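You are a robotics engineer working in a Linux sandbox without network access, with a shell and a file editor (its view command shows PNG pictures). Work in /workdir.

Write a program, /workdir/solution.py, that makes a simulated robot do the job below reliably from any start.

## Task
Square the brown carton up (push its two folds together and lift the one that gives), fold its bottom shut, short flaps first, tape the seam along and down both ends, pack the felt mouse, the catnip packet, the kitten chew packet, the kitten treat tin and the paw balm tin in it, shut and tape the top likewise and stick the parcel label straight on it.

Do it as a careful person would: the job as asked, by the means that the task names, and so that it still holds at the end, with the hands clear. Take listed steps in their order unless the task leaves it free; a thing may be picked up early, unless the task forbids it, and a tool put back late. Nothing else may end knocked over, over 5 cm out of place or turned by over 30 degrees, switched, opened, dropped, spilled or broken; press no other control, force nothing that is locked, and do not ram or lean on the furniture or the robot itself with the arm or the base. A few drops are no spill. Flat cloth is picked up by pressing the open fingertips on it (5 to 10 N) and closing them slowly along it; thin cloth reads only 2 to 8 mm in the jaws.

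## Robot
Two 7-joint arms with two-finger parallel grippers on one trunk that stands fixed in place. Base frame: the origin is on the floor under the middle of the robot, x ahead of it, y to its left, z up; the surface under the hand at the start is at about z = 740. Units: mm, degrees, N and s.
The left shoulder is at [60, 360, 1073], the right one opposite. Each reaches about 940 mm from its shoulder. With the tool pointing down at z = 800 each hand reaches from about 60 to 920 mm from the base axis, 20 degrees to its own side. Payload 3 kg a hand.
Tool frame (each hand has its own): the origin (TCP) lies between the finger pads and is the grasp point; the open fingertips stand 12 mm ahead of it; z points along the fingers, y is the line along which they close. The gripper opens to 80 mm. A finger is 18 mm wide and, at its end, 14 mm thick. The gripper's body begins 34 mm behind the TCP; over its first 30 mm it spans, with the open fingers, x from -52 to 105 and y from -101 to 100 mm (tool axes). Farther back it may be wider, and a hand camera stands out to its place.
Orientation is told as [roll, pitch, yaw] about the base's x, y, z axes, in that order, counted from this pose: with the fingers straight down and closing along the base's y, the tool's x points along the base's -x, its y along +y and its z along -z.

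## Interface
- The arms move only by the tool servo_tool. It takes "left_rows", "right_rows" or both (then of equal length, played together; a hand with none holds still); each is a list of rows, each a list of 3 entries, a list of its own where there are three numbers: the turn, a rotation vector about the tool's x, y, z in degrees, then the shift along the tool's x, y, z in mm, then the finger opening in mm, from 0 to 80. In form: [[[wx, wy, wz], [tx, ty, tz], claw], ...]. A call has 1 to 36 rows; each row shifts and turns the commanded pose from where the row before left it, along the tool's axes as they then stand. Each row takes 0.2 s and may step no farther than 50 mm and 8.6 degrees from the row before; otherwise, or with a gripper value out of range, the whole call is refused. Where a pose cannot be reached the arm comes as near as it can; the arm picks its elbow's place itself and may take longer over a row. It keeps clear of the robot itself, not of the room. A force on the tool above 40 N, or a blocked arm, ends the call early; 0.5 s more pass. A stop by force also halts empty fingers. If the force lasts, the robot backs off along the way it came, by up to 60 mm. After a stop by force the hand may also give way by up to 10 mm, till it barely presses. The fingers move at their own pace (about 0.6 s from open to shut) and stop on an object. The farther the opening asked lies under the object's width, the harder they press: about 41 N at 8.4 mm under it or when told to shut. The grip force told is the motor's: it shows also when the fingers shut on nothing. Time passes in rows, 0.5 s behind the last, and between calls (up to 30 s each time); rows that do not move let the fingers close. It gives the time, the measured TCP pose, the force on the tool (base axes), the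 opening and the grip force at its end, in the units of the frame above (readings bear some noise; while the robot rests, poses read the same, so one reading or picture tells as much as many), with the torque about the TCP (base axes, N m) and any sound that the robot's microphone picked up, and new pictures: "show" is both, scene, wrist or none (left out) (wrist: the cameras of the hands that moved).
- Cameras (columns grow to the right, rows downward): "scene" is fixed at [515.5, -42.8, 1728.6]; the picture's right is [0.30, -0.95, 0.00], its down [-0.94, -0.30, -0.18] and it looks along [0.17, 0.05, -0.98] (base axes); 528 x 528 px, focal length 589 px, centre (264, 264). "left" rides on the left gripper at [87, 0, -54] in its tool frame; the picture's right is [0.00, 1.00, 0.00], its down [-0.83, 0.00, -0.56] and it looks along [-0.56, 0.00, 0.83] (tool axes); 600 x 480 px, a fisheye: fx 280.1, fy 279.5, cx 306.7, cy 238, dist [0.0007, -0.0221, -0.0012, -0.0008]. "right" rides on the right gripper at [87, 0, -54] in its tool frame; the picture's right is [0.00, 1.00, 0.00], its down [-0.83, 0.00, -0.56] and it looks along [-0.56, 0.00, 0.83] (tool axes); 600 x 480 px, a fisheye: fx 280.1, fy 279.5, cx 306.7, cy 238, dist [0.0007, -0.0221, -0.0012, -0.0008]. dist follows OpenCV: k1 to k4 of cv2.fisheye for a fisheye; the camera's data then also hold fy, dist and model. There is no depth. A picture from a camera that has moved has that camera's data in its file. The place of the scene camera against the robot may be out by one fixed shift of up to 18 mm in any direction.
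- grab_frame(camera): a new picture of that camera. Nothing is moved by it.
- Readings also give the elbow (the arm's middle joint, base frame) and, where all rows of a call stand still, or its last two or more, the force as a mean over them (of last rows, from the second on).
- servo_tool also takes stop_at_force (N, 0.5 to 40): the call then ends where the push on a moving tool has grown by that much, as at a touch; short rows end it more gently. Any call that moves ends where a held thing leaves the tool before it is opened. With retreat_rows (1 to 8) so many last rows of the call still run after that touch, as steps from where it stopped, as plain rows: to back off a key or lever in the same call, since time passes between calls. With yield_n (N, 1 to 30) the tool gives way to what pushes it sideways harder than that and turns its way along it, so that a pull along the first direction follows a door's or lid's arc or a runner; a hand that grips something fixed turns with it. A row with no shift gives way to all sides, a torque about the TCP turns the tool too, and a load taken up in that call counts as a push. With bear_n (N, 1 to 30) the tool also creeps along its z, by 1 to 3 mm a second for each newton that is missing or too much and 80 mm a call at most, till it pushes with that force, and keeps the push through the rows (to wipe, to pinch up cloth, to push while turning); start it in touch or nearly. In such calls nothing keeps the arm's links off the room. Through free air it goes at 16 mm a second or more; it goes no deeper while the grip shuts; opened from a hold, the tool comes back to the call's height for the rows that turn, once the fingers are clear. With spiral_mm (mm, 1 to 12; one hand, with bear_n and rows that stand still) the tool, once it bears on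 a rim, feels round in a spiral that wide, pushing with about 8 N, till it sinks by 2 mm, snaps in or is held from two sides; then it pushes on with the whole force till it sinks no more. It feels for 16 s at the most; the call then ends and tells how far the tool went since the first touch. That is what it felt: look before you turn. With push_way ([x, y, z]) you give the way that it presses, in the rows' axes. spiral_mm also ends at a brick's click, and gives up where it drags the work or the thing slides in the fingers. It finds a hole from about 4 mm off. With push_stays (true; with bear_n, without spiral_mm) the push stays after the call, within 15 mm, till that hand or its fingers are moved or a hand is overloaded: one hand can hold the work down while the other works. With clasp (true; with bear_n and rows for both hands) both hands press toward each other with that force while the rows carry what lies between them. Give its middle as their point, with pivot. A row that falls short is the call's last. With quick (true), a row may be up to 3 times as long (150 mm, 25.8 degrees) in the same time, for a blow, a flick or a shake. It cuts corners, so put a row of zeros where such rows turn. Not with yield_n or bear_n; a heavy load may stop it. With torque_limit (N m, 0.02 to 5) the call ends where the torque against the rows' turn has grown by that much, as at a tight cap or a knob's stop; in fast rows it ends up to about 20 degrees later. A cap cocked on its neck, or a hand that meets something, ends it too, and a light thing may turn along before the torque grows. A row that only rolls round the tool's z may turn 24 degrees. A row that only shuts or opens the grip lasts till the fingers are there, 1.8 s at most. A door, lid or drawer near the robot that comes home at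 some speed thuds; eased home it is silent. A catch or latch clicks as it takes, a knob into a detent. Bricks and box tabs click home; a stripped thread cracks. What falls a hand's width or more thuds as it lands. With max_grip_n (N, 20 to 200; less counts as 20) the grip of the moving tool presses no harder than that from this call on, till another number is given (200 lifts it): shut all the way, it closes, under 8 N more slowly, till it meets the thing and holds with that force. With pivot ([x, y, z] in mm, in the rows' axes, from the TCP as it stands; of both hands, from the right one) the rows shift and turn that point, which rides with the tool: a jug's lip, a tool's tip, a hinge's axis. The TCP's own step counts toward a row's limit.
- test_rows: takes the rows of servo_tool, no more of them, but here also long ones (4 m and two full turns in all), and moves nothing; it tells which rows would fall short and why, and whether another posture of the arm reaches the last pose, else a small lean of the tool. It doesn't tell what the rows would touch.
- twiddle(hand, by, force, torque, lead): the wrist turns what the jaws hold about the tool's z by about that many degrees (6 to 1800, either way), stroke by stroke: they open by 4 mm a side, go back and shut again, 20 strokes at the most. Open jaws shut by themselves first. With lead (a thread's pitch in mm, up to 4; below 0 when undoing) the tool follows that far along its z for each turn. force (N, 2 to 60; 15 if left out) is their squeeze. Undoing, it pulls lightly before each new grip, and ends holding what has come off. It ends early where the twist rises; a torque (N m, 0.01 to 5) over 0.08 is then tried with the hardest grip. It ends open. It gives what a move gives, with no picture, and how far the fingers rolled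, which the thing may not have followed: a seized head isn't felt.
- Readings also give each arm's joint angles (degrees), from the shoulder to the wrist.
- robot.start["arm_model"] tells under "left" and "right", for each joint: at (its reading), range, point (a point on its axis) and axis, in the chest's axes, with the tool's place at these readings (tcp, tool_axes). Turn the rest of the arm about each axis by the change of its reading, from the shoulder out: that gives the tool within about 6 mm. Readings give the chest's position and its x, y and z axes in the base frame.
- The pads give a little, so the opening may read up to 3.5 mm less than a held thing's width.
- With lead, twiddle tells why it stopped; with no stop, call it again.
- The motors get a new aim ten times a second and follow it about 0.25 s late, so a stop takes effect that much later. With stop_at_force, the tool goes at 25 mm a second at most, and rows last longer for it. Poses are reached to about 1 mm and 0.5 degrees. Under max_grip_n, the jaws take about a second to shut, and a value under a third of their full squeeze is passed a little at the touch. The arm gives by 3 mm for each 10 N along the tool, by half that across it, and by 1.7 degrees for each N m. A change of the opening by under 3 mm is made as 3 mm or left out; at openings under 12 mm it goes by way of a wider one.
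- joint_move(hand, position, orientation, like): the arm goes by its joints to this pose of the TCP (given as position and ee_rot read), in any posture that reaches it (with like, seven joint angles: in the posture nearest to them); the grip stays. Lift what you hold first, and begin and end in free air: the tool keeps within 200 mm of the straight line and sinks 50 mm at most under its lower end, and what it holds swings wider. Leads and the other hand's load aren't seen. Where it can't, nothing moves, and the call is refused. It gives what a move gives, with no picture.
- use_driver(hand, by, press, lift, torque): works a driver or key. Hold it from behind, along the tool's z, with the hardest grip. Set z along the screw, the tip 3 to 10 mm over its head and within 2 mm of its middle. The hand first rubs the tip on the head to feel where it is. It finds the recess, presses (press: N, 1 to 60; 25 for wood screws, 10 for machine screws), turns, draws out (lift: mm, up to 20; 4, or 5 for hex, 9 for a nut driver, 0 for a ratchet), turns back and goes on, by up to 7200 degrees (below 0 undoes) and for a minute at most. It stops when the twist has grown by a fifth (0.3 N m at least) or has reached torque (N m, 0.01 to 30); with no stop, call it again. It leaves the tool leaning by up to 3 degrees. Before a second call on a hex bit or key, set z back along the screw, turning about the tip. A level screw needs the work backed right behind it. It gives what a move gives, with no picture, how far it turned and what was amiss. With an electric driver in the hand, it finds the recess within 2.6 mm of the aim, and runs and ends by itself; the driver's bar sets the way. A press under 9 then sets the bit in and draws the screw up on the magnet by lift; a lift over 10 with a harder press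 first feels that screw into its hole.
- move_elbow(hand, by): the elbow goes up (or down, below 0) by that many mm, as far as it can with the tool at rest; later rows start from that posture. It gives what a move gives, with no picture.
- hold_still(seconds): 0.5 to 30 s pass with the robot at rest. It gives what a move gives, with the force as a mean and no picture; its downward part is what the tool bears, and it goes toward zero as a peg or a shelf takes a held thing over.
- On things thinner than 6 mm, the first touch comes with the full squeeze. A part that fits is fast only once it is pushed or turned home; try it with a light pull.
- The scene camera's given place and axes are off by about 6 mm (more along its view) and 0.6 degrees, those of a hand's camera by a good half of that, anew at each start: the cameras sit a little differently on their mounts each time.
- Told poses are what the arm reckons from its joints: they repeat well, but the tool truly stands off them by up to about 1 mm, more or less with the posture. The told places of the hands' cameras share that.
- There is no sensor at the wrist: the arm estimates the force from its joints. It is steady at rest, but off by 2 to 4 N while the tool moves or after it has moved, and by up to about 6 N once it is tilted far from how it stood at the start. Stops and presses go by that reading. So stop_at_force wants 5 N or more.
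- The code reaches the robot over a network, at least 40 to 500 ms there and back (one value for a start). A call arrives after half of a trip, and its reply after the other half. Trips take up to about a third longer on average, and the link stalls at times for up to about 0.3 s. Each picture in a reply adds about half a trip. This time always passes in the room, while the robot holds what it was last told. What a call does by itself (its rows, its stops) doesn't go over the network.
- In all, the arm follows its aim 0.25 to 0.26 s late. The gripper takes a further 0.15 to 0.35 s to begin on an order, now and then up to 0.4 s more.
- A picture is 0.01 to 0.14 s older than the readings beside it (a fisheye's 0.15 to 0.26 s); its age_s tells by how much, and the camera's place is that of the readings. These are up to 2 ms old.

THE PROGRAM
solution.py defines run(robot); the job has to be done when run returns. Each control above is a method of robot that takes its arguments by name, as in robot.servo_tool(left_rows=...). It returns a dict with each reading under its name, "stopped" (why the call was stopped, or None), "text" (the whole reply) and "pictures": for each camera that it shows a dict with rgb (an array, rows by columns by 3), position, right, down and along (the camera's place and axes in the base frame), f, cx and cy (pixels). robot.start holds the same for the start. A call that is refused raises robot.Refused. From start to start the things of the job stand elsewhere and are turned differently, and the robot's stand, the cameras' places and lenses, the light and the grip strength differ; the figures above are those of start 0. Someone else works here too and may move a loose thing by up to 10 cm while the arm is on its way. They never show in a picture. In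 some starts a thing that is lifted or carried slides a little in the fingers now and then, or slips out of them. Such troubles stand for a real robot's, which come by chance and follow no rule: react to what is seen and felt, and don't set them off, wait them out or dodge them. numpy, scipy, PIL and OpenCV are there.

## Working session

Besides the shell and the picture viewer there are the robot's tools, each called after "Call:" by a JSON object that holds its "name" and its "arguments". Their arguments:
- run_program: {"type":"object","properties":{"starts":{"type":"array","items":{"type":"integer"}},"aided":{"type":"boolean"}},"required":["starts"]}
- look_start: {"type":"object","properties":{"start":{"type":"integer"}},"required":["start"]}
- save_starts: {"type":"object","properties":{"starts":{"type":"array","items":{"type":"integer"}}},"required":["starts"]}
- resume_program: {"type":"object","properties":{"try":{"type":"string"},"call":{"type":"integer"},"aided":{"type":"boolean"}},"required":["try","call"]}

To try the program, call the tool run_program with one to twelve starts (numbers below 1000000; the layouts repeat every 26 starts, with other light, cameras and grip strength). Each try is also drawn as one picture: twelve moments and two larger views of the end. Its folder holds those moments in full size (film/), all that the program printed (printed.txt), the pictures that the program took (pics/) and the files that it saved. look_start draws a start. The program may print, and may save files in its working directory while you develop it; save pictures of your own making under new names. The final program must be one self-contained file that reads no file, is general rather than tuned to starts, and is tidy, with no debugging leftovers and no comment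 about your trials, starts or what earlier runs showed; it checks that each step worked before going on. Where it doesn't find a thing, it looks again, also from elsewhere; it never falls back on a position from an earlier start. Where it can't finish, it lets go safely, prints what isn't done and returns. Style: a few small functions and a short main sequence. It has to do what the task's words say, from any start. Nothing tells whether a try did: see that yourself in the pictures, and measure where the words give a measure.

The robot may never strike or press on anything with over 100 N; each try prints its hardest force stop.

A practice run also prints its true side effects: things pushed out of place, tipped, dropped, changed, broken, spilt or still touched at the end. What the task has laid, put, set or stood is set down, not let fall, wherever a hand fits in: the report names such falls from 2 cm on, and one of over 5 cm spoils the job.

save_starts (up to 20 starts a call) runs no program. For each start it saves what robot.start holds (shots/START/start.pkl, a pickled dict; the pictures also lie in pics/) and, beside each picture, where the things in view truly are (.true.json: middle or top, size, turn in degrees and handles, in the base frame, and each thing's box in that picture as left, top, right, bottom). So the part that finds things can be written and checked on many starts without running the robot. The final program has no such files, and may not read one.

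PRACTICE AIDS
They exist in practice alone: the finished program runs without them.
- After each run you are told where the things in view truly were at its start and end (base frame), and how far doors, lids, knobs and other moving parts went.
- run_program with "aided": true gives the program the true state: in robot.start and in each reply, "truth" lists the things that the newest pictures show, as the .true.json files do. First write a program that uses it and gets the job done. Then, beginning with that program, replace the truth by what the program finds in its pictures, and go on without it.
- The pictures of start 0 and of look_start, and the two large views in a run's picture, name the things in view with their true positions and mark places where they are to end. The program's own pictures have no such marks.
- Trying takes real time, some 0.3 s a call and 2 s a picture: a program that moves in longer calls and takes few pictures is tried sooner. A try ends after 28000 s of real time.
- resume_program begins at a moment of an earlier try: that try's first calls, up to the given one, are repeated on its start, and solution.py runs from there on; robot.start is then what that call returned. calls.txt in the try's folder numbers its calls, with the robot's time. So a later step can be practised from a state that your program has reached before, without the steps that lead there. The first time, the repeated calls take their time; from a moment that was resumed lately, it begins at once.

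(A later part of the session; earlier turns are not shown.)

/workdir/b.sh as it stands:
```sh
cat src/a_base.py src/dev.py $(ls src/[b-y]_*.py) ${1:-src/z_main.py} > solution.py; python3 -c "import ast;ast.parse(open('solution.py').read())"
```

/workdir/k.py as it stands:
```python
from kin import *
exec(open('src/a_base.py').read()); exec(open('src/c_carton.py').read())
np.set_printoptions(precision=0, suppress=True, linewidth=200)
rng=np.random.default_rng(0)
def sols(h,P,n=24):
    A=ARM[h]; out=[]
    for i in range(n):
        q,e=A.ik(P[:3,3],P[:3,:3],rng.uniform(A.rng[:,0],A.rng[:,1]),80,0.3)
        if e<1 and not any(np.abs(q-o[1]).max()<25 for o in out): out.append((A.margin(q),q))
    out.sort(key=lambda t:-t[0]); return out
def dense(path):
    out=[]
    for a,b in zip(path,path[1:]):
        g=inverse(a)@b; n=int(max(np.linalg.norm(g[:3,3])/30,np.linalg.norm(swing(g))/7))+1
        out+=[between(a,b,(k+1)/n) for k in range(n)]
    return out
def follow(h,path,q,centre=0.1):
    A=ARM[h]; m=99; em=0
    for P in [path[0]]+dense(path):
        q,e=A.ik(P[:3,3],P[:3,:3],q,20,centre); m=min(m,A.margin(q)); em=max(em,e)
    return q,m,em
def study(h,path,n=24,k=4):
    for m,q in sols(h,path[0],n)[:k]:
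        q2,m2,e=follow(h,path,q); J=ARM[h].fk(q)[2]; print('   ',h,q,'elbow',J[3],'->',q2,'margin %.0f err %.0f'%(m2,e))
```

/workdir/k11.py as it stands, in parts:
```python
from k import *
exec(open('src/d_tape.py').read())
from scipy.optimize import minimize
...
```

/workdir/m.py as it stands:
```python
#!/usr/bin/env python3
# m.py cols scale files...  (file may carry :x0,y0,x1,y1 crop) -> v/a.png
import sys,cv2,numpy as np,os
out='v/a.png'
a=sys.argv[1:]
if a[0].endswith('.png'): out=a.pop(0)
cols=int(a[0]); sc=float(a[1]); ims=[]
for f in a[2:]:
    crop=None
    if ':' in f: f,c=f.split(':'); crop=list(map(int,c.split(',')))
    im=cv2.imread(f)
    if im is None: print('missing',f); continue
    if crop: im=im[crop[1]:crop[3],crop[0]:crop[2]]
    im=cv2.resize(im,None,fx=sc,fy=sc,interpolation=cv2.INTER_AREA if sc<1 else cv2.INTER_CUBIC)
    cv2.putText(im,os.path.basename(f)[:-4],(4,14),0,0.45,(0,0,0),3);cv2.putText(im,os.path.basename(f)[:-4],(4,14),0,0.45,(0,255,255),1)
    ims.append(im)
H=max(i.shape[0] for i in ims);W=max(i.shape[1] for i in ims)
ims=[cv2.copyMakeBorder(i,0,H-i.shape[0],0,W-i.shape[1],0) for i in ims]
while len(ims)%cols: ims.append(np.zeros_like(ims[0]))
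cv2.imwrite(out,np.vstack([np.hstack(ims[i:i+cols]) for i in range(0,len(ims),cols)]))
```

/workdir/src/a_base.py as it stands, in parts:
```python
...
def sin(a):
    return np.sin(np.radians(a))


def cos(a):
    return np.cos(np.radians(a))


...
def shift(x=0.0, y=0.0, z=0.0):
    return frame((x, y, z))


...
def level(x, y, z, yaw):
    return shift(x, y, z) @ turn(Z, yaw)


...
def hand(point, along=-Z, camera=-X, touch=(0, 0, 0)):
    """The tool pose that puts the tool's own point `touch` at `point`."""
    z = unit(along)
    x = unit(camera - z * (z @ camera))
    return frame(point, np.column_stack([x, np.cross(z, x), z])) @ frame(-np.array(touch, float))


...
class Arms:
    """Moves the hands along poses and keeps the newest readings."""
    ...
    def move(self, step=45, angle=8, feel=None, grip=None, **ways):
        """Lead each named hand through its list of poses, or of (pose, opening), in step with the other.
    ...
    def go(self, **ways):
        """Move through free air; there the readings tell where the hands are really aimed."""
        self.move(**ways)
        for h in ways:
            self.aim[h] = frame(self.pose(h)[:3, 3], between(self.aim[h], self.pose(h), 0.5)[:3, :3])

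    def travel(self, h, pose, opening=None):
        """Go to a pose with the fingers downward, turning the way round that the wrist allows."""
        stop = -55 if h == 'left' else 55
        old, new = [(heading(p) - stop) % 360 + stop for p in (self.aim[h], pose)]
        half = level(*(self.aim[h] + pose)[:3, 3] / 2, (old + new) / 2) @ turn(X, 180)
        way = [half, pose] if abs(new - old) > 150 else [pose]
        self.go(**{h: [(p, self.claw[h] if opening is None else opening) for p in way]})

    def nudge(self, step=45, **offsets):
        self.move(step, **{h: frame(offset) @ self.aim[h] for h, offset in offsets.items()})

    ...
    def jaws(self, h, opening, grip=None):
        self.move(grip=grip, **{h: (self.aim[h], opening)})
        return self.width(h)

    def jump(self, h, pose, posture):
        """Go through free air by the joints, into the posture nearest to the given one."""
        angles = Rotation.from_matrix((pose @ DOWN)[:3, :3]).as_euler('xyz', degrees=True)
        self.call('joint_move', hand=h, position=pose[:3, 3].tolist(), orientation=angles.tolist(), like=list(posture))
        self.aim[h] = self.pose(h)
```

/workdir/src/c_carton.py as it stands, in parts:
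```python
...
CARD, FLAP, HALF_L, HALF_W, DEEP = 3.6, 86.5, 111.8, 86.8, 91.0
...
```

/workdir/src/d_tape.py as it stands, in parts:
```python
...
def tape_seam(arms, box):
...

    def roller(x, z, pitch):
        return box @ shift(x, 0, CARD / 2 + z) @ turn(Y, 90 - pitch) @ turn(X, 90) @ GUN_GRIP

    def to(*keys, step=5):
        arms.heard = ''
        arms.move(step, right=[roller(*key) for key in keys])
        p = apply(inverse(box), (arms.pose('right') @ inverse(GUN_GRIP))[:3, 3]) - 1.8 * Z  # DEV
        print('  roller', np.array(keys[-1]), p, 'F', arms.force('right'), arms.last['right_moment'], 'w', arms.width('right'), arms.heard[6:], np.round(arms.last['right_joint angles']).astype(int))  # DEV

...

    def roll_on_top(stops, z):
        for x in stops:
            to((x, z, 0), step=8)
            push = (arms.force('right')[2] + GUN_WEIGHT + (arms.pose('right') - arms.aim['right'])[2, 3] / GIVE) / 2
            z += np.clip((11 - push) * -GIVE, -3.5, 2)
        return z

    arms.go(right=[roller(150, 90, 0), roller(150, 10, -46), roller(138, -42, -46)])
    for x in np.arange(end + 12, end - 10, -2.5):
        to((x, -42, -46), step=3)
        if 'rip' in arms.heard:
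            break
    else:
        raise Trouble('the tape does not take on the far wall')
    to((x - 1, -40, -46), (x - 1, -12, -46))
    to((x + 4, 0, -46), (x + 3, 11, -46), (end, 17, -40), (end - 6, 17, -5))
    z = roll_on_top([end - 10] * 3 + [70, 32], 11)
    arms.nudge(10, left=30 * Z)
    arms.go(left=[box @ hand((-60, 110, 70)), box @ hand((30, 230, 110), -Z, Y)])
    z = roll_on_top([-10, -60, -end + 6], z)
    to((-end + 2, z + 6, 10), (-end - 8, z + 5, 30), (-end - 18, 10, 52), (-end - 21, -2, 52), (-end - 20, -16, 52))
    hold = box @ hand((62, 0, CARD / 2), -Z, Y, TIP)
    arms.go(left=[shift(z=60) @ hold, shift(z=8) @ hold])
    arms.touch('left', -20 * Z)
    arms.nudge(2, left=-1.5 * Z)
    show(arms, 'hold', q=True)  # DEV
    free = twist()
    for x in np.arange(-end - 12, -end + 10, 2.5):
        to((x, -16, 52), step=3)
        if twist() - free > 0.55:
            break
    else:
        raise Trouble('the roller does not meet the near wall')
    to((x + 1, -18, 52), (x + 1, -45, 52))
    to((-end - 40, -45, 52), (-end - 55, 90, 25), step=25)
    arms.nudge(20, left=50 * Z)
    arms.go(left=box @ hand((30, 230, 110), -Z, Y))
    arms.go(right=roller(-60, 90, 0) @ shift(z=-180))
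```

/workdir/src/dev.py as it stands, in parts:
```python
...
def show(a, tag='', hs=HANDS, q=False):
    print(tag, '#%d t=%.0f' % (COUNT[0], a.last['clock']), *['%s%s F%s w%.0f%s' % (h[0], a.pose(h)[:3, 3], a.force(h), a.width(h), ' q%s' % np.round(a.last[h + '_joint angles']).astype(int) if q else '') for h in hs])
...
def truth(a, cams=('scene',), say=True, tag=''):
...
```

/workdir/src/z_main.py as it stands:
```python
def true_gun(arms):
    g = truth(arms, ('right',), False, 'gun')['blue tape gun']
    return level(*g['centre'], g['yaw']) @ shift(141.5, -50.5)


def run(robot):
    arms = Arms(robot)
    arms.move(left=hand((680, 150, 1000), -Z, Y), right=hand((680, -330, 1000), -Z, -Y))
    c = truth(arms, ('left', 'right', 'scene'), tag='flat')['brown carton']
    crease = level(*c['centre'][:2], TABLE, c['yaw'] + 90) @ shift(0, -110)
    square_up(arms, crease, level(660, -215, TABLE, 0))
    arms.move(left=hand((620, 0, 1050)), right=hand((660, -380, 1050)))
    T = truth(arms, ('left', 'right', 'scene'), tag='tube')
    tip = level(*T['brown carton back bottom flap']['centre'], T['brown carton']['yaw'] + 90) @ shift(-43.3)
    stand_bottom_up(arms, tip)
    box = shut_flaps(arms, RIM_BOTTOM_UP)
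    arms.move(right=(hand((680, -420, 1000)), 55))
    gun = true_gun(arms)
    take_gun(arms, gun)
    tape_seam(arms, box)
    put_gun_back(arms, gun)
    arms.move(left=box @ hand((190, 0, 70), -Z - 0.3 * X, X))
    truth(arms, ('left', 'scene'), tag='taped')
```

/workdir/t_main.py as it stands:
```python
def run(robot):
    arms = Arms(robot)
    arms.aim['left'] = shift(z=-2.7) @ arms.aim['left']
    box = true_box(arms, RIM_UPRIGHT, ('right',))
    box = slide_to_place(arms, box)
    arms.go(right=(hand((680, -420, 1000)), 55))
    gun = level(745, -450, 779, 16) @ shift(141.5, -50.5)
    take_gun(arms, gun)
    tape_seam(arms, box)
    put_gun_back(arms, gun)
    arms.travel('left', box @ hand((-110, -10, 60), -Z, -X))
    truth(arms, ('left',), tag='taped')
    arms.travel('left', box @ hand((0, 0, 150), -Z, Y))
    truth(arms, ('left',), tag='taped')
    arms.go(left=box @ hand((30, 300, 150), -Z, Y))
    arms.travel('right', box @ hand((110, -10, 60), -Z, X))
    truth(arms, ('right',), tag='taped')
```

```bash
cd /workdir && python3 - <<'E'
s=open('src/d_tape.py').read()
s=s.replace("""    def roller(x, z, pitch):
        return box @ shift(x, 0, CARD / 2 + z)""","""    def roller(x, z, pitch, y=0):
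        return box @ shift(x, y, CARD / 2 + z)""")
s=s.replace("np.arange(-end - 12, -end + 10, 2.5)","np.arange(-end - 15, -end + 6, 2.5)").replace("> 0.55","> 0.33")
s=s.replace("""    to((x + 1, -18, 52), (x + 1, -45, 52))
    to((-end - 40, -45, 52), (-end - 55, 90, 25), step=25)
    arms.nudge(20, left=50 * Z)
    arms.go(left=box @ hand((30, 230, 110), -Z, Y))
    arms.go(right=roller(-60, 90, 0) @ shift(z=-180))
""","""    to((x + 3, -18, 52), (x + 3, -45, 52))
    to((-end - 35, -45, 52), (-end - 48, -10, 35, -20), (-end - 48, 35, 10, -105), step=25)
    arms.nudge(20, left=50 * Z)
    arms.go(left=box @ hand((30, 230, 110), -Z, Y))
    arms.go(right=roller(-60, 90, 0, -180))
""")
open('src/d_tape.py','w').write(s)
E
sh b.sh t_main.py; grep roller runs/062_start104/printed.txt | head -16
```

```text
  roller [125.6 -42.  -46. ] [125.   -0.1 -41.6] F [-0.5  2.  -2.3] [-0.46, -0.22, -0.12] w 22.0  [-10  66  15  60  75  73 103]
  roller [123.1 -42.  -46. ] [125.1  -0.4 -42.3] F [ 4.2  0.6 -3. ] [-0.41, -0.45, 0.21] w 22.0  [-10  65  15  61  75  73 102]
  roller [120.6 -42.  -46. ] [124.1  -0.4 -43.3] F [ 6.1 -0.8 -1.7] [-0.51, -0.55, 0.28] w 22.0  rip [-10  65  15  62  75  73 102]
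  roller [119.6 -12.  -46. ] [121.9  -0.3 -13.5] F [ 3.1  0.2 -3.6] [-0.55, -0.55, 0.01] w 22.3  rip [-10  61  15  65  75  72 103]
  roller [107.6  17.   -5. ] [108.4  -0.5  17.7] F [-0.6  2.2 -2.3] [-0.45, 0.16, -0.02] w 22.0  rip [-13  26  19 106  89  61  55]
  roller [103.6  11.    0. ] [103.   -1.3  12.6] F [1.7 1.4 0.5] [-0.47, 0.27, 0.07] w 22.0  [-13  23  20 111  92  59  48]
  roller [103.6   8.8   0. ] [103.2  -1.3  12.4] F [1.2 0.6 6.9] [-0.55, 0.62, 0.11] w 22.0  [-13  23  20 111  92  59  48]
  roller [103.6   8.6   0. ] [103.2  -1.   12.4] F [1.2 0.9 7. ] [-0.54, 0.61, 0.08] w 22.0  [-13  23  20 111  92  59  48]
  roller [70.   8.5  0. ] [71.4 -1.3 12.3] F [ 2.3 -0.3  5.8] [-0.66, 0.31, 0.26] w 22.0  rip [-13  18  21 118  95  59  45]
  roller [32.   8.3  0. ] [33.4 -1.3 12.2] F [ 0.8 -0.1  4.3] [-0.52, 0.24, 0.15] w 22.0  rip [-13  13  22 124  98  59  43]
  roller [-10.   8.   0.] [-9.  -0.8 12.3] F [0.3 0.1 5.8] [-0.45, 0.19, 0.05] w 22.0  rip [-12   8  23 132 102  60  41]
  roller [-60.    8.1   0. ] [-59.4  -0.8  12. ] F [0.7 1.3 8.5] [-0.51, 0.19, 0.05] w 22.0  rip, rip [-11   1  25 140 107  60  39]
  roller [-107.6    8.4    0. ] [-106.2   -0.3   12.2] F [2.1 0.3 6.5] [-0.32, 0.14, 0.16] w 22.0  rip [ -9  -5  26 147 112  61  37]
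  roller [-133.6  -16.    52. ] [-133.    -0.5  -14.6] F [ 1.4  2.  -3. ] [-0.24, 0.35, 0.18] w 22.0  [  0 -18  48 171 162  66 -33]
  roller [-125.6  -16.    52. ] [-127.3   -0.7  -16. ] F [-4.6  3.8 -0.2] [-0.34, 0.61, -0.08] w 22.0  rip [ -1 -17  47 170 160  66 -32]
  roller [-123.1  -16.    52. ] [-125.6   -1.   -16.6] F [-3.8  2.6 -1. ] [-0.32, 0.67, -0.01] w 22.3  [ -1 -17  47 170 159  66 -33]
```

Call:
{"name": "resume_program", "arguments": {"try": "059_start104", "call": 280, "aided": true}}

```text
start 104: the program ran to its end; ended at 774 s after 50 calls; force stops 0; side effects: none; picture: runs/063_start104/film.png
truly, at the start (base frame, mm): brown carton middle [666.0, -18.0, 742.0], turned -90.0 degrees; felt mouse middle [661.0, 173.0, 762.0], turned 0.0 degrees; brown carton inside top [627.0, -18.0, 828.0], turned -90.0 degrees; catnip packet middle [836.0, 313.0, 766.0], turned -88.0 degrees; kitten chew packet middle [752.0, 315.0, 767.0], turned -93.0 degrees; kitten treat tin middle [836.0, 193.0, 771.0], turned -90.0 degrees; paw balm tin middle [756.0, 215.0, 764.0], turned -90.0 degrees; parcel label middle [583.0, 297.0, 825.0], turned -90.0 degrees; label feeder middle [609.0, 297.0, 787.0], turned -90.0 degrees; goods board middle [700.0, 255.0, 745.0], turned -90.0 degrees; brown carton back bottom flap middle [576.0, -188.0, 752.0], turned to 0.0 degrees (shut 90.0, open 0.0); brown carton front bottom flap middle [577.0, -18.0, 742.0], turned to 0.0 degrees (shut 90.0, open 0.0); brown carton left bottom flap middle [581.0, 7.0, 749.0], turned to 0.0 degrees (shut 90.0, open 0.0); brown carton back wall middle [665.0, -188.0, 752.0], turned to 178.0 degrees (shut 90.0, open 0.0); brown carton left wall middle [666.0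, 7.0, 749.0], turned to 2.0 degrees (shut 90.0, open 0.0); tea towel middle [450.0, 702.0, 882.0], its own corners [[283.0, 815.0, 880.0], [285.0, 811.0, 882.0], [292.0, 812.0, 883.0], [296.0, 812.0, 886.0]], 27% lying open
truly, at the end (base frame, mm): brown carton middle [551.0, -203.0, 787.0], turned 162.0 degrees; parcel label middle [583.0, 297.0, 825.0], turned -90.0 degrees; brown carton left top flap middle [640.0, -142.0, 829.0], turned to 89.9 degrees (shut 90.0, open 0.0); brown carton left wall middle [681.0, -154.0, 787.0], turned to 87.7 degrees (shut 90.0, open 0.0); brown carton front top flap middle [564.0, -162.0, 833.0], turned to 90.2 degrees (shut 90.0, open 0.0); brown carton back top flap middle [585.0, -77.0, 833.0], turned to 90.2 degrees (shut 90.0, open 0.0); brown carton back wall middle [598.0, -36.0, 787.0], turned to 92.3 degrees (shut 90.0, open 0.0); brown carton right top flap middle [510.0, -97.0, 829.0], turned to 89.9 degrees (shut 90.0, open 0.0); brown carton right wall middle [468.0, -85.0, 787.0], turned to 87.7 degrees (shut 90.0, open 0.0); label feeder middle [609.0, 297.0, 787.0], turned -90.0 degrees; goods board middle [700.0, 255.0, 745.0], turned -90.0 degrees; blue tape gun middle [744.0, -449.0, 779.0], turned 16.0 degrees; tape gun board middle [745.0, -449.0, 745.0], turned -76.0 degrees; carton leaflet middle [997.0, -78.0, 873.0], turned -93.0 degrees
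truly, parts that move: brown carton back bottom flap turns from 90 (shut) to 0 (open) degrees: 0 at the start, 0 to 0 on the way, 0 at the end; brown carton front bottom flap turns from 90 (shut) to 0 (open) degrees: 0 at the start, 0 to 0 on the way, 0 at the end; brown carton left bottom flap turns from 90 (shut) to 0 (open) degrees: 0 at the start, 0 to 0 on the way, 0 at the end; brown carton back wall turns from 90 (shut) to 0 (open) degrees: 178 at the start, 92.3 to 178 on the way, 92.3 at the end; brown carton left wall turns from 90 (shut) to 0 (open) degrees: 2 at the start, 2 to 87.7 on the way, 87.7 at the end; brown carton right top flap turns from 90 (shut) to 0 (open) degrees: 89.7 at the start, 89.7 to 90 on the way, 89.9 at the end; brown carton right wall turns from 90 (shut) to 0 (open) degrees: 87.7 at the start, 87.7 to 87.7 on the way, 87.7 at the end; brown carton back top flap turns from 90 (shut) to 0 (open) degrees: 90 at the start, 90 to 90.2 on the way, 90.2 at the end
7, -0.09] w 22.6  snap, rip [-10  61  15  65  76  73 103]
  roller [107.6  17.   -5. ] [107.2   0.6  17. ] F [ 2.1  0.9 -1.7] [-0.46, -0.03, 0.26] w 22.0  rip [-12  26  19 107  89  60  55]
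  roller [103.6  11.    0. ] [103.6  -1.2  12.9] F [2.4 0.  3.8] [-0.42, 0.23, 0.3] w 22.0  [-13  23  20 111  92  59  48]
  roller [103.6   9.5   0. ] [103.3  -0.8  12.6] F [1.8 0.3 7.7] [-0.53, 0.22, 0.28] w 22.0  [-13  23  20 111  92  59  48]
  roller [103.6   9.3   0. ] [103.3  -1.   12.7] F [1.7 0.5 7.8] [-0.52, 0.21, 0.26] w 22.0  [-13  23  20 111  92  59  48]
  roller [70.   9.2  0. ] [70.1 -0.8 12.9] F [2.4 1.2 8.7] [-0.55, 0.3, 0.22] w 22.0  rip [-13  18  21 118  95  59  45]
  roller [32.   9.4  0. ] [32.6 -1.1 12.8] F [2.5 2.  7.4] [-0.6, 0.18, 0.2] w 22.0  rip [-13  13  22 124  98  59  43]
  roller [-10.    9.3   0. ] [-9.9 -1.1 12.9] F [0.  0.3 7.5] [-0.35, 0.32, 0.09] w 22.0  rip [-12   8  23 132 102  60  41]
  roller [-60.    9.2   0. ] [-59.5  -1.4  12.9] F [ 2.5 -0.9  8.3] [-0.46, 0.26, 0.2] w 22.0  rip, rip [-11   1  25 140 107  60  39]
  roller [-107.6    9.3    0. ] [-107.3   -1.8   12.9] F [ 0.7  0.1 10.6] [-0.45, 0.35, 0.09] w 22.0  rip [ -9  -6  26 147 112  61  38]
  roller [-133.6  -16.    52. ] [-133.9   -0.5  -16.6] F [ 0.6  1.5 -3. ] [-0.28, 0.21, 0.21] w 22.0  [  0 -17  48 171 162  66 -34]
hold #31 t=731 l[ 634.8 -139.4  847.2] F[-1.3 -2.5  1.8] w50 q[ 33  55  12  68 -11  58 -62] r[330.7 -32.2 959.4] F[-0.6  1.  -4. ] w22 q[  0 -17  48 171 162  66 -34]
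  roller [-128.6  -16.    52. ] [-128.6   -1.1  -16.8] F [-0.2  1.5 -2.1] [-0.38, 0.29, -0.03] w 22.0  [ -1 -16  48 171 160  66 -34]
  roller [-126.1  -16.    52. ] [-128.2   -0.9  -17.2] F [-1.1  0.8 -2.3] [-0.19, 0.45, 0.13] w 22.0  rip [ -1 -16  48 170 160  66 -33]
  roller [-123.6  -16.    52. ] [-126.5   -0.6  -17.6] F [-4.   3.6 -1. ] [-0.26, 0.7, 0.06] w 22.3  rip [ -1 -16  47 170 159  66 -33]
   #35 NOTE heard: snap, rip
  roller [-120.6  -45.    52. ] [-122.    -0.9  -46.2] F [-1.7  3.1 -2.2] [-0.3, 0.56, 0.07] w 22.6  snap, rip [ -5  -6  47 169 157  70 -42]
   #36 NOTE heard: snap
  roller [-161.6   35.    10.  -105. ] [-160.6 -107.    35.9] F [-1.5  2.8 -1.6] [-0.64, 0.2, -0.13] w 22.0  snap [ -4 -36  14 171 106  68  36]
  TRUE taped #45 BTF:90 BW:92 C[551, -203, 787] y162 t90 FTF:90 LTF:90 LW:88 RTF:90 RW:88
  TRUE taped #47 BTF:90 BW:92 C[551, -203, 787] y162 t90 FTF:90 LTF:90 LW:88 RTF:90 RW:88
  TRUE taped #50 BTF:90 BW:92 C[551, -203, 787] y162 t90 FTF:90 LTF:90 LW:88 RTF:90 RW:88
```

```bash
cd /workdir && grep -E "roller|NOTE" runs/063_start104/printed.txt | head -8; cd runs/063_start104/pics; f=$(ls *.png | tail -3); cd /workdir; ./m.py 3 1.05 $(for i in $f; do echo runs/063_start104/pics/$i; done)
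```

```text
  roller [125.6 -42.  -46. ] [125.8  -0.4 -42.1] F [ 0.5  0.5 -2.1] [-0.36, -0.28, 0.01] w 22.0  [-10  66  14  60  75  73 103]
  roller [123.1 -42.  -46. ] [125.2  -0.4 -43.1] F [ 3.9  0.1 -2.1] [-0.43, -0.56, 0.17] w 22.0  [-10  66  14  61  75  73 102]
  roller [120.6 -42.  -46. ] [123.6  -1.  -44. ] F [ 6.1  0.4 -1.1] [-0.58, -0.63, 0.21] w 22.3  rip, snap, rip [-10  65  14  62  75  73 102]
   #14 NOTE heard: snap, rip
  roller [119.6 -12.  -46. ] [121.7  -0.9 -14. ] F [ 2.4  1.  -3.1] [-0.67, -0.57, -0.09] w 22.6  snap, rip [-10  61  15  65  76  73 103]
  roller [107.6  17.   -5. ] [107.2   0.6  17. ] F [ 2.1  0.9 -1.7] [-0.46, -0.03, 0.26] w 22.0  rip [-12  26  19 107  89  60  55]
  roller [103.6  11.    0. ] [103.6  -1.2  12.9] F [2.4 0.  3.8] [-0.42, 0.23, 0.3] w 22.0  [-13  23  20 111  92  59  48]
  roller [103.6   9.5   0. ] [103.3  -0.8  12.6] F [1.8 0.3 7.7] [-0.53, 0.22, 0.28] w 22.0  [-13  23  20 111  92  59  48]
```

View /workdir/v/a.png

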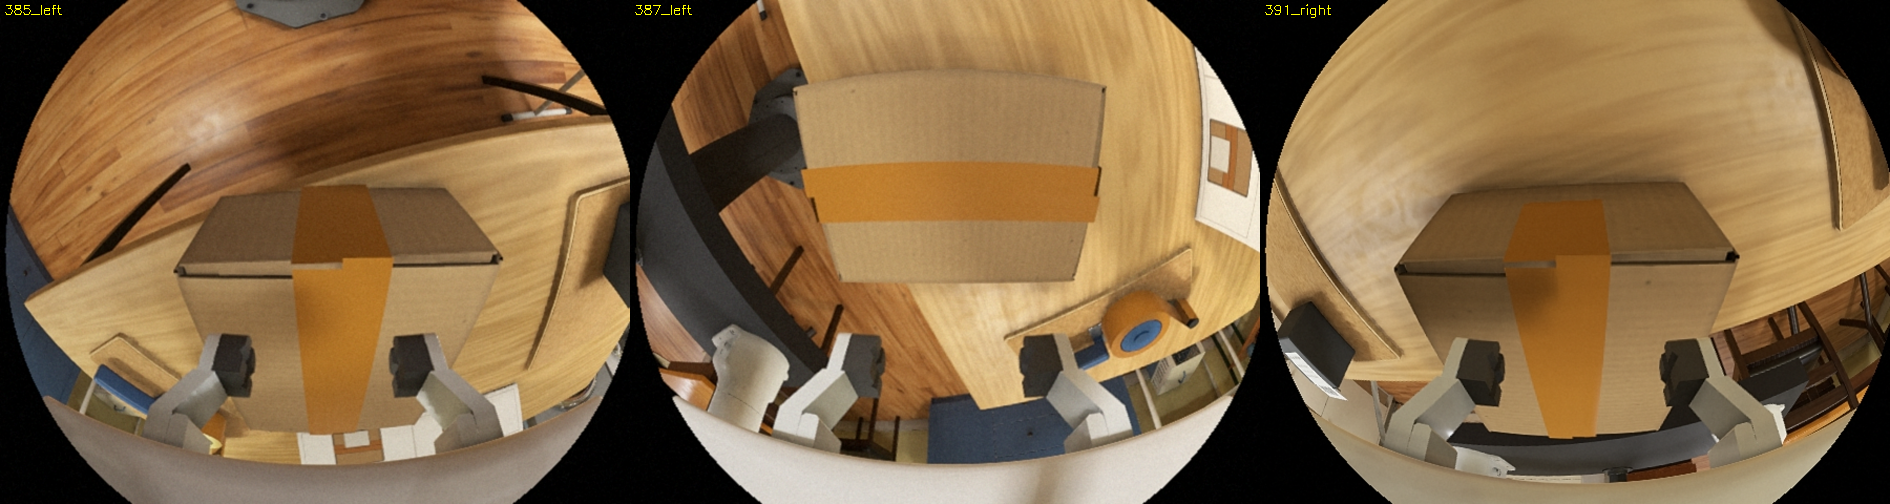

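```bash
cd /workdir && cp t_main.py t_tape.py && python3 - <<'E'
s=open('src/d_tape.py').read()
s=s.replace("roller(138, -42, -46)])","roller(138, -50, -46)])")
s=s.replace("""    for x in np.arange(end + 12, end - 10, -2.5):
        to((x, -42, -46), step=3)
""","""    for press in np.arange(0, 20, 2.5):
        to((end + 14 - press, press - 50, -46), step=3)
""")
s=s.replace("""    to((x - 1, -40, -46), (x - 1, -12, -46))
""","""    x = end + 13.5 - press
    to((x, press - 44, -46), (x, -12, -46))
""")
s=s.replace("(-end - 20, -16, 52))","(-end - 20, -8, 52))")
s=s.replace("""    for x in np.arange(-end - 15, -end + 6, 2.5):
        to((x, -16, 52), step=3)
""","""    for press in np.arange(0, 20, 2.5):
        to((press - end - 15, -10 - press, 52), step=3)
""")
s=s.replace("""    to((x + 3, -18, 52), (x + 3, -45, 52))
""","""    to((press - end - 13, -16 - press, 52), (press - end - 13, -45, 52))
""")
open('src/d_tape.py','w').write(s)
E
tail -3 runs/063_start104/calls.txt
cat > t_main.py <<'E'
def run(robot):
    arms = Arms(robot)
    arms.travel('right', hand((680, -420, 1000)))
    arms.travel('left', hand((640, 297, 920)), 80)
    print(truth(arms, ('left',), False, 'label').get('parcel label'))
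    arms.go(left=hand((560, 297, 900)))
    truth(arms, ('left',), False, 'label')
    arms.go(left=hand((500, 297, 860), -Z * cos(25) + X * sin(25), -X))
    truth(arms, ('left',), False, 'label')
    arms.go(left=hand((500, 297, 800), -Z * cos(20) + X * sin(20), -X))
    truth(arms, ('left',), False, 'label')
    arms.go(left=hand((520, 297, 900)))
    arms.travel('left', hand((560, 410, 900), -Z, Y))
    arms.go(left=hand((560, 400, 790), -Z, Y))
    T = truth(arms, ('left',), False, 'label')
    print(T.get('parcel label'), T.get('label feeder'))
E
sh b.sh t_main.py
```

```text
328 768.7 s servo_tool
329 773.4 s servo_tool
330 773.9 s grab_frame
```

Call:
{"name": "resume_program", "arguments": {"try": "063_start104", "call": 330, "aided": true}}

```text
start 104: the program crashed; ended at 798 s after 12 calls; force stops 1, the hardest at 72 N; side effects: none; picture: runs/064_start104/film.png
truly, at the start (base frame, mm): brown carton middle [666.0, -18.0, 742.0], turned -90.0 degrees; felt mouse middle [661.0, 173.0, 762.0], turned 0.0 degrees; brown carton inside top [627.0, -18.0, 828.0], turned -90.0 degrees; catnip packet middle [836.0, 313.0, 766.0], turned -88.0 degrees; kitten chew packet middle [752.0, 315.0, 767.0], turned -93.0 degrees; kitten treat tin middle [836.0, 193.0, 771.0], turned -90.0 degrees; paw balm tin middle [756.0, 215.0, 764.0], turned -90.0 degrees; parcel label middle [583.0, 297.0, 825.0], turned -90.0 degrees; label feeder middle [609.0, 297.0, 787.0], turned -90.0 degrees; goods board middle [700.0, 255.0, 745.0], turned -90.0 degrees; brown carton back bottom flap middle [576.0, -188.0, 752.0], turned to 0.0 degrees (shut 90.0, open 0.0); brown carton front bottom flap middle [577.0, -18.0, 742.0], turned to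 0.0 degrees (shut 90.0, open 0.0); brown carton left bottom flap middle [581.0, 7.0, 749.0], turned to 0.0 degrees (shut 90.0, open 0.0); brown carton back wall middle [665.0, -188.0, 752.0], turned to 178.0 degrees (shut 90.0, open 0.0); brown carton left wall middle [666.0, 7.0, 749.0], turned to 2.0 degrees (shut 90.0, open 0.0); tea towel middle [450.0, 702.0, 882.0], its own corners [[283.0, 815.0, 880.0], [285.0, 811.0, 882.0], [292.0, 812.0, 883.0], [296.0, 812.0, 886.0]], 27% lying open
truly, at the end (base frame, mm): brown carton middle [551.0, -203.0, 787.0], turned 162.0 degrees; parcel label middle [583.0, 297.0, 825.0], turned -90.0 degrees; label feeder middle [609.0, 297.0, 787.0], turned -90.0 degrees; goods board middle [700.0, 255.0, 745.0], turned -90.0 degrees; blue tape gun middle [744.0, -449.0, 779.0], turned 16.0 degrees; tape gun board middle [745.0, -449.0, 745.0], turned -76.0 degrees; brown carton front top flap middle [564.0, -162.0, 833.0], turned to 90.2 degrees (shut 90.0, open 0.0); brown carton left top flap middle [640.0, -142.0, 829.0], turned to 89.9 degrees (shut 90.0, open 0.0); brown carton left wall middle [681.0, -154.0, 787.0], turned to 87.7 degrees (shut 90.0, open 0.0); ironing board middle [350.0, 700.0, 439.0], turned 0.0 degrees; brown carton back top flap middle [585.0, -77.0, 833.0], turned to 90.2 degrees (shut 90.0, open 0.0); brown carton right top flap middle [510.0, -97.0, 829.0], turned to 89.9 degrees (shut 90.0, open 0.0); brown carton back wall middle [598.0, -36.0, 787.0], turned to 92.3 degrees (shut 90.0, open 0.0); brown carton right wall middle [468.0, -85.0, 787.0], turned to 87.7 degrees (shut 90.0, open 0.0)
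truly, parts that move: brown carton back bottom flap turns from 90 (shut) to 0 (open) degrees: 0 at the start, 0 to 0 on the way, 0 at the end; brown carton front bottom flap turns from 90 (shut) to 0 (open) degrees: 0 at the start, 0 to 0 on the way, 0 at the end; brown carton left bottom flap turns from 90 (shut) to 0 (open) degrees: 0 at the start, 0 to 0 on the way, 0 at the end; brown carton back wall turns from 90 (shut) to 0 (open) degrees: 178 at the start, 92.3 to 178 on the way, 92.3 at the end; brown carton left wall turns from 90 (shut) to 0 (open) degrees: 2 at the start, 2 to 87.7 on the way, 87.7 at the end; brown carton right top flap turns from 90 (shut) to 0 (open) degrees: 89.7 at the start, 89.7 to 90 on the way, 89.9 at the end; brown carton right wall turns from 90 (shut) to 0 (open) degrees: 87.7 at the start, 87.7 to 87.7 on the way, 87.7 at the end; brown carton back top flap turns from 90 (shut) to 0 (open) degrees: 90 at the start, 90 to 90.2 on the way, 90.2 at the end
{'name': 'parcel label', 'centre': [583.0, 297.0, 825.0], 'size': [76.0, 114.0, 0.0], 'yaw': -90.0, 'tilt': 0, 'foot_top_z': [824.0, 826.0]}
   #12 NOTE stopped in row 3 (left hand): the force on the tool passed its limit at 72 N (the readings are from after the stop); the commanded pose is now the measured one
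Traceback (most recent call last):
  File "solution.py", line 610, in run
    arms.go(left=hand((560, 400, 790), -Z, Y))
    ~~~~~~~^^^^^^^^^^^^^^^^^^^^^^^^^^^^^^^^^^^
  File "solution.py", line 140, in go
    self.move(**ways)
    ~~~~~~~~~^^^^^^^^
  File "solution.py", line 135, in move
    raise Trouble(reply['stopped'] or 'a pose was out of reach')
<run_path>.Trouble: stopped in row 3 (left hand): the force on the tool passed its limit at 72 N (the readings are from after the stop); the commanded pose is now the measured one
```

```bash
cd /workdir && cd runs/064_start104/pics; f=$(ls *left.png | tail -4); cd /workdir; ./m.py 2 1.4 $(for i in $f; do echo runs/064_start104/pics/$i; done)
```

```text
(no output)
```

View /workdir/v/a.png

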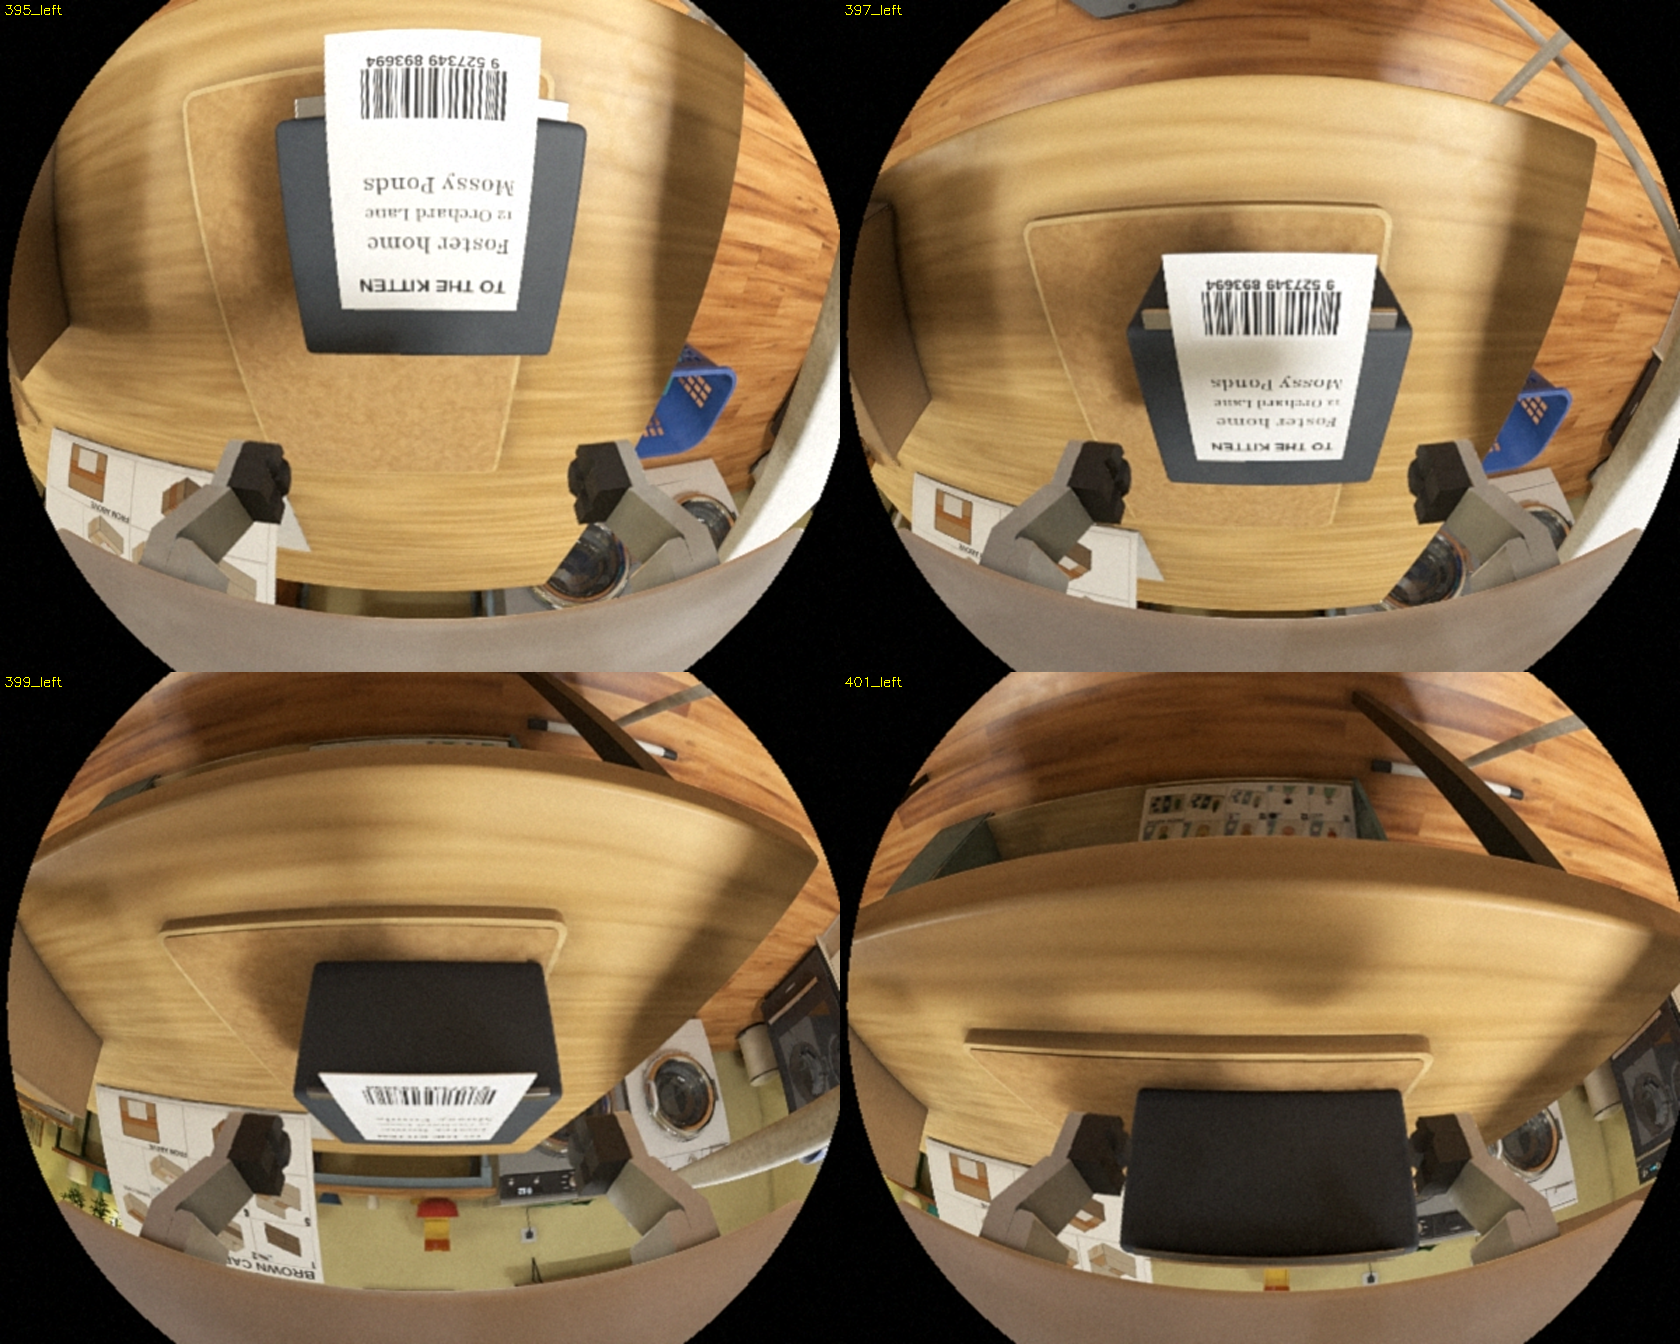

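```bash
cd /workdir && cat > k12.py <<'E'
from k import *
box=level(574,-118,832.5,-18)
for tau in (50,):
  d=X*cos(tau)-Z*sin(tau)
  for cam in (Y,-Y):
    for lab in ((583,297),(583,247),(633,347)):
        P=level(*lab,825,0)@hand((-52,0,8),d,cam)
        path=[shift(-30,0,40)@P,P,shift(0,0,120)@P,box@hand((0,-43,130),d,cam),box@hand((-48,-43,26),d,cam)]
        print(tau,cam,lab); study('left',path,20,3)
E
python3 k12.py
```

```text
50 [0. 1. 0.] (583, 297)
    left [ -71.   17.   71.  149. -142.   19.   43.] elbow [ 172.  443. 1368.] -> [   7.   44.   46.  110. -105.   40.   16.] margin 24 err 0
    left [ -85.   39.   81.  153. -133.   34.   17.] elbow [ 158.  562. 1310.] -> [   6.   45.   47.  110. -105.   41.   16.] margin 21 err 0
    left [  93.  -44.  -99.  154. -132.   38.   13.] elbow [ 154.  583. 1293.] -> [ 164.  -79. -102.  114. -127.   71.    2.] margin 0 err 53
50 [0. 1. 0.] (583, 247)
    left [ -75.   34.   80.  152. -129.   36.   24.] elbow [ 188.  519. 1328.] -> [   7.   44.   47.  110. -105.   41.   16.] margin 22 err 0
    left [ 103.  -41.  -99.  153. -129.   41.   19.] elbow [ 188.  552. 1304.] -> [ 164.  -79. -102.  114. -127.   71.    2.] margin 0 err 53
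    left [  -2.    6.   13.  145. -143.   14.   61.] elbow [ 176.  346. 1378.] -> [ 19.  38.  32. 109. -99.  32.  18.] margin 20 err 0
50 [0. 1. 0.] (633, 347)
    left [  92.  -53. -104.  146. -131.   37.   -1.] elbow [ 148.  621. 1249.] -> [ 164.  -79. -102.  114. -127.   71.    2.] margin 0 err 52
    left [  95.   64.  -77.  147.  131.   42. -167.] elbow [ 114.   61. 1194.] -> [102.  55. -47. 111.  67.   4. -97.] margin 27 err 0
    left [ -84.  -66.  102.  148.  131.   44. -166.] elbow [ 110.   57. 1184.] -> [ -68.  -68.  119.  109.   87.   17. -105.] margin 26 err 0
50 [-0. -1. -0.] (583, 297)
    left [ -79.   25.   77.  151. -137.   25. -149.] elbow [ 168.  491. 1352.] -> [-100.  -40.  142.  113.  -55.   -0. -177.] margin 5 err 0
    left [106.  52. -77. 152. 135.  28.   8.] elbow [  65.   88. 1254.] -> [107.  61. -55. 110.  79.  11.  77.] margin 22 err 0
    left [  98.  -31. -101.  152. -135.   29. -155.] elbow [ 164.  522. 1337.] -> [  48.   34.   -3.  109.  -86.   17. -161.] margin 20 err 0
50 [-0. -1. -0.] (583, 247)
    left [111.  54. -74. 149. 132.  24.  18.] elbow [  38.   82. 1243.] -> [107.  61. -55. 110.  79.  11.  77.] margin 25 err 0
    left [ -66.   20.   74.  149. -132.   25. -143.] elbow [ 185.  447. 1362.] -> [  10.   42.   42.  110. -103.   38. -163.] margin 25 err 0
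    left [-67. -58. 105. 150. 131.  27.  23.] elbow [  25.   71. 1221.] -> [-67. -70. 117. 109.  89.  19.  75.] margin 24 err 0
50 [-0. -1. -0.] (633, 347)
    left [ 100.  -36. -110.  143. -134.   24. -165.] elbow [ 173.  550. 1314.] -> [ 164.  -77. -103.  113. -125.   70. -177.] margin 0 err 58
    left [ 88.  46. -74. 144. 132.  29.  -3.] elbow [ 146.  120. 1277.] -> [107.  61. -55. 110.  79.  10.  77.] margin 27 err 0
    left [-88. -54. 104. 146. 131.  35.   5.] elbow [ 131.   90. 1243.] -> [-67. -70. 117. 109.  89.  19.  75.] margin 28 err 0
```

```bash
cd /workdir && cat > t_main.py <<'E'
def lab(arms, cams=('right',)):
    e = truth(arms, cams, False, 'label').get('parcel label'); show(arms, '', ('left',), q=True); print('   ', e)


def run(robot):
    arms = Arms(robot)
    box = level(574.5, -120, 832.5, -18)
    label = level(583, 297, 825, 0)
    slope = X * cos(50) - Z * sin(50)
    pinch = label @ hand((-51, 0, 9), slope, Y)
    arms.travel('right', hand((600, -300, 1000), -Z, -Y))
    arms.go(left=hand((520, 297, 1000)))
    arms.jump('left', shift(-30, 0, 120) @ pinch, (-60, 25, 65, 150, -135, 27, 25))
    arms.go(right=hand((600, 60, 900), -Z, -Y))
    arms.go(left=(shift(-40, 0, 20) @ pinch, 40))
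    arms.move(5, left=shift(-40) @ pinch)
    lab(arms, ('right', 'left'))
    arms.move(5, left=pinch)
    lab(arms, ('right', 'left'))
    arms.jaws('left', 0, grip=200)
    lab(arms, ('right', 'left'))
    arms.move(5, left=shift(15, 0, 40) @ pinch)
    lab(arms)
    arms.move(5, left=shift(45, 0, 95) @ pinch)
    lab(arms)
    arms.move(10, left=shift(45, 0, 150) @ pinch)
    lab(arms, ('right', 'left'))
E
sh b.sh t_main.py
```

```text
(no output)
```

Call:
{"name": "resume_program", "arguments": {"try": "063_start104", "call": 330, "aided": true}}

```text
start 104: the program ran to its end; ended at 810 s after 21 calls; force stops 0; side effects: gift label is still touched; picture: runs/065_start104/film.png
truly, at the start (base frame, mm): brown carton middle [666.0, -18.0, 742.0], turned -90.0 degrees; felt mouse middle [661.0, 173.0, 762.0], turned 0.0 degrees; brown carton inside top [627.0, -18.0, 828.0], turned -90.0 degrees; catnip packet middle [836.0, 313.0, 766.0], turned -88.0 degrees; kitten chew packet middle [752.0, 315.0, 767.0], turned -93.0 degrees; kitten treat tin middle [836.0, 193.0, 771.0], turned -90.0 degrees; paw balm tin middle [756.0, 215.0, 764.0], turned -90.0 degrees; parcel label middle [583.0, 297.0, 825.0], turned -90.0 degrees; label feeder middle [609.0, 297.0, 787.0], turned -90.0 degrees; goods board middle [700.0, 255.0, 745.0], turned -90.0 degrees; brown carton back bottom flap middle [576.0, -188.0, 752.0], turned to 0.0 degrees (shut 90.0, open 0.0); brown carton front bottom flap middle [577.0, -18.0, 742.0], turned to 0.0 degrees (shut 90.0, open 0.0); brown carton left bottom flap middle [581.0, 7.0, 749.0], turned to 0.0 degrees (shut 90.0, open 0.0); brown carton back wall middle [665.0, -188.0, 752.0],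 turned to 178.0 degrees (shut 90.0, open 0.0); brown carton left wall middle [666.0, 7.0, 749.0], turned to 2.0 degrees (shut 90.0, open 0.0); tea towel middle [450.0, 702.0, 882.0], its own corners [[283.0, 815.0, 880.0], [285.0, 811.0, 882.0], [292.0, 812.0, 883.0], [296.0, 812.0, 886.0]], 27% lying open
truly, at the end (base frame, mm): brown carton middle [551.0, -203.0, 787.0], turned 162.0 degrees; brown carton inside top [578.0, -121.0, 748.0], turned 162.0 degrees; parcel label middle [608.0, 296.0, 936.0], turned -90.0 degrees; brown carton back wall middle [598.0, -36.0, 787.0], turned to 92.3 degrees (shut 90.0, open 0.0); brown carton back top flap middle [585.0, -77.0, 833.0], turned to 90.2 degrees (shut 90.0, open 0.0); brown carton right top flap middle [510.0, -97.0, 829.0], turned to 89.9 degrees (shut 90.0, open 0.0); label feeder middle [609.0, 297.0, 787.0], turned -90.0 degrees; brown carton left top flap middle [640.0, -142.0, 829.0], turned to 89.9 degrees (shut 90.0, open 0.0); brown carton right wall middle [468.0, -85.0, 787.0], turned to 87.7 degrees (shut 90.0, open 0.0); brown carton front top flap middle [564.0, -162.0, 833.0], turned to 90.2 degrees (shut 90.0, open 0.0); brown carton left wall middle [681.0, -154.0, 787.0], turned to 87.7 degrees (shut 90.0, open 0.0); goods board middle [700.0, 255.0, 745.0], turned -90.0 degrees; carton leaflet middle [997.0, -78.0, 873.0], turned -93.0 degrees
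truly, parts that move: brown carton back bottom flap turns from 90 (shut) to 0 (open) degrees: 0 at the start, 0 to 0 on the way, 0 at the end; brown carton front bottom flap turns from 90 (shut) to 0 (open) degrees: 0 at the start, 0 to 0 on the way, 0 at the end; brown carton left bottom flap turns from 90 (shut) to 0 (open) degrees: 0 at the start, 0 to 0 on the way, 0 at the end; brown carton back wall turns from 90 (shut) to 0 (open) degrees: 178 at the start, 92.3 to 178 on the way, 92.3 at the end; brown carton left wall turns from 90 (shut) to 0 (open) degrees: 2 at the start, 2 to 87.7 on the way, 87.7 at the end; brown carton left top flap turns from 90 (shut) to 0 (open) degrees: 89.9 at the start, 89.9 to 89.9 on the way, 89.9 at the end; brown carton front top flap turns from 90 (shut) to 0 (open) degrees: 90.2 at the start, 90.2 to 90.2 on the way, 90.2 at the end; brown carton back top flap turns from 90 (shut) to 0 (open) degrees: 90.2 at the start, 90.2 to 90.2 on the way, 90.2 at the end
 #8 t=791 l[492.5 297.2 833.3] F[-2.2 -1.   0.7] w40 q[ -26   13   31  147 -157   19   66]
    {'name': 'parcel label', 'centre': [583.0, 297.0, 825.0], 'size': [76.0, 114.0, 0.0], 'yaw': -90.0, 'tilt': 0, 'foot_top_z': [824.0, 826.0]}
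 #11 t=795 l[532.2 297.2 833.4] F[-0.8 -1.5 -1.4] w40 q[ -25   17   28  140 -153   17   60]
    {'name': 'parcel label', 'centre': [583.0, 297.0, 825.0], 'size': [76.0, 114.0, 0.0], 'yaw': -90.0, 'tilt': 0, 'foot_top_z': [824.0, 826.0]}
 #14 t=798 l[531.2 297.4 837.4] F[-4.3 -0.6  7.3] w9 q[ -25   17   29  140 -154   17   62]
    {'name': 'parcel label', 'centre': [584.0, 297.0, 830.0], 'size': [76.0, 114.0, 0.0], 'yaw': -90.0, 'tilt': 0, 'foot_top_z': [825.0, 835.0]}
 #16 t=802 l[547.4 297.5 873.4] F[-0.4 -0.5 -2.6] w0 q[ -24   13   27  138 -148   11   56]
    {'name': 'parcel label', 'centre': [595.0, 296.0, 849.0], 'size': [76.0, 114.0, 0.0], 'yaw': -90.0, 'tilt': 24, 'foot_top_z': [825.0, 874.0]}
 #18 t=806 l[577.5 297.  928.5] F[ 0.  -1.7 -1.5] w0 q[ -20    8   20  134 -131    3   39]
    {'name': 'parcel label', 'centre': [607.0, 296.0, 881.0], 'size': [76.0, 114.0, 0.0], 'yaw': -90.0, 'tilt': 60, 'foot_top_z': [833.0, 929.0]}
 #21 t=809 l[577.3 297.9 983. ] F[-1.9 -1.5 -2.2] w0 q[-17   0  14 140 -98  -2   5]
    {'name': 'parcel label', 'centre': [608.0, 296.0, 936.0], 'size': [76.0, 114.0, 0.0], 'yaw': -90.0, 'tilt': 59, 'foot_top_z': [889.0, 984.0]}
```

```bash
cd /workdir && cd runs/065_start104/pics; f=$(ls *.png | tail -10); cd /workdir; ./m.py 4 0.8 $(for i in $f; do echo runs/065_start104/pics/$i; done | tail -8)
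```

```text
(no output)
```

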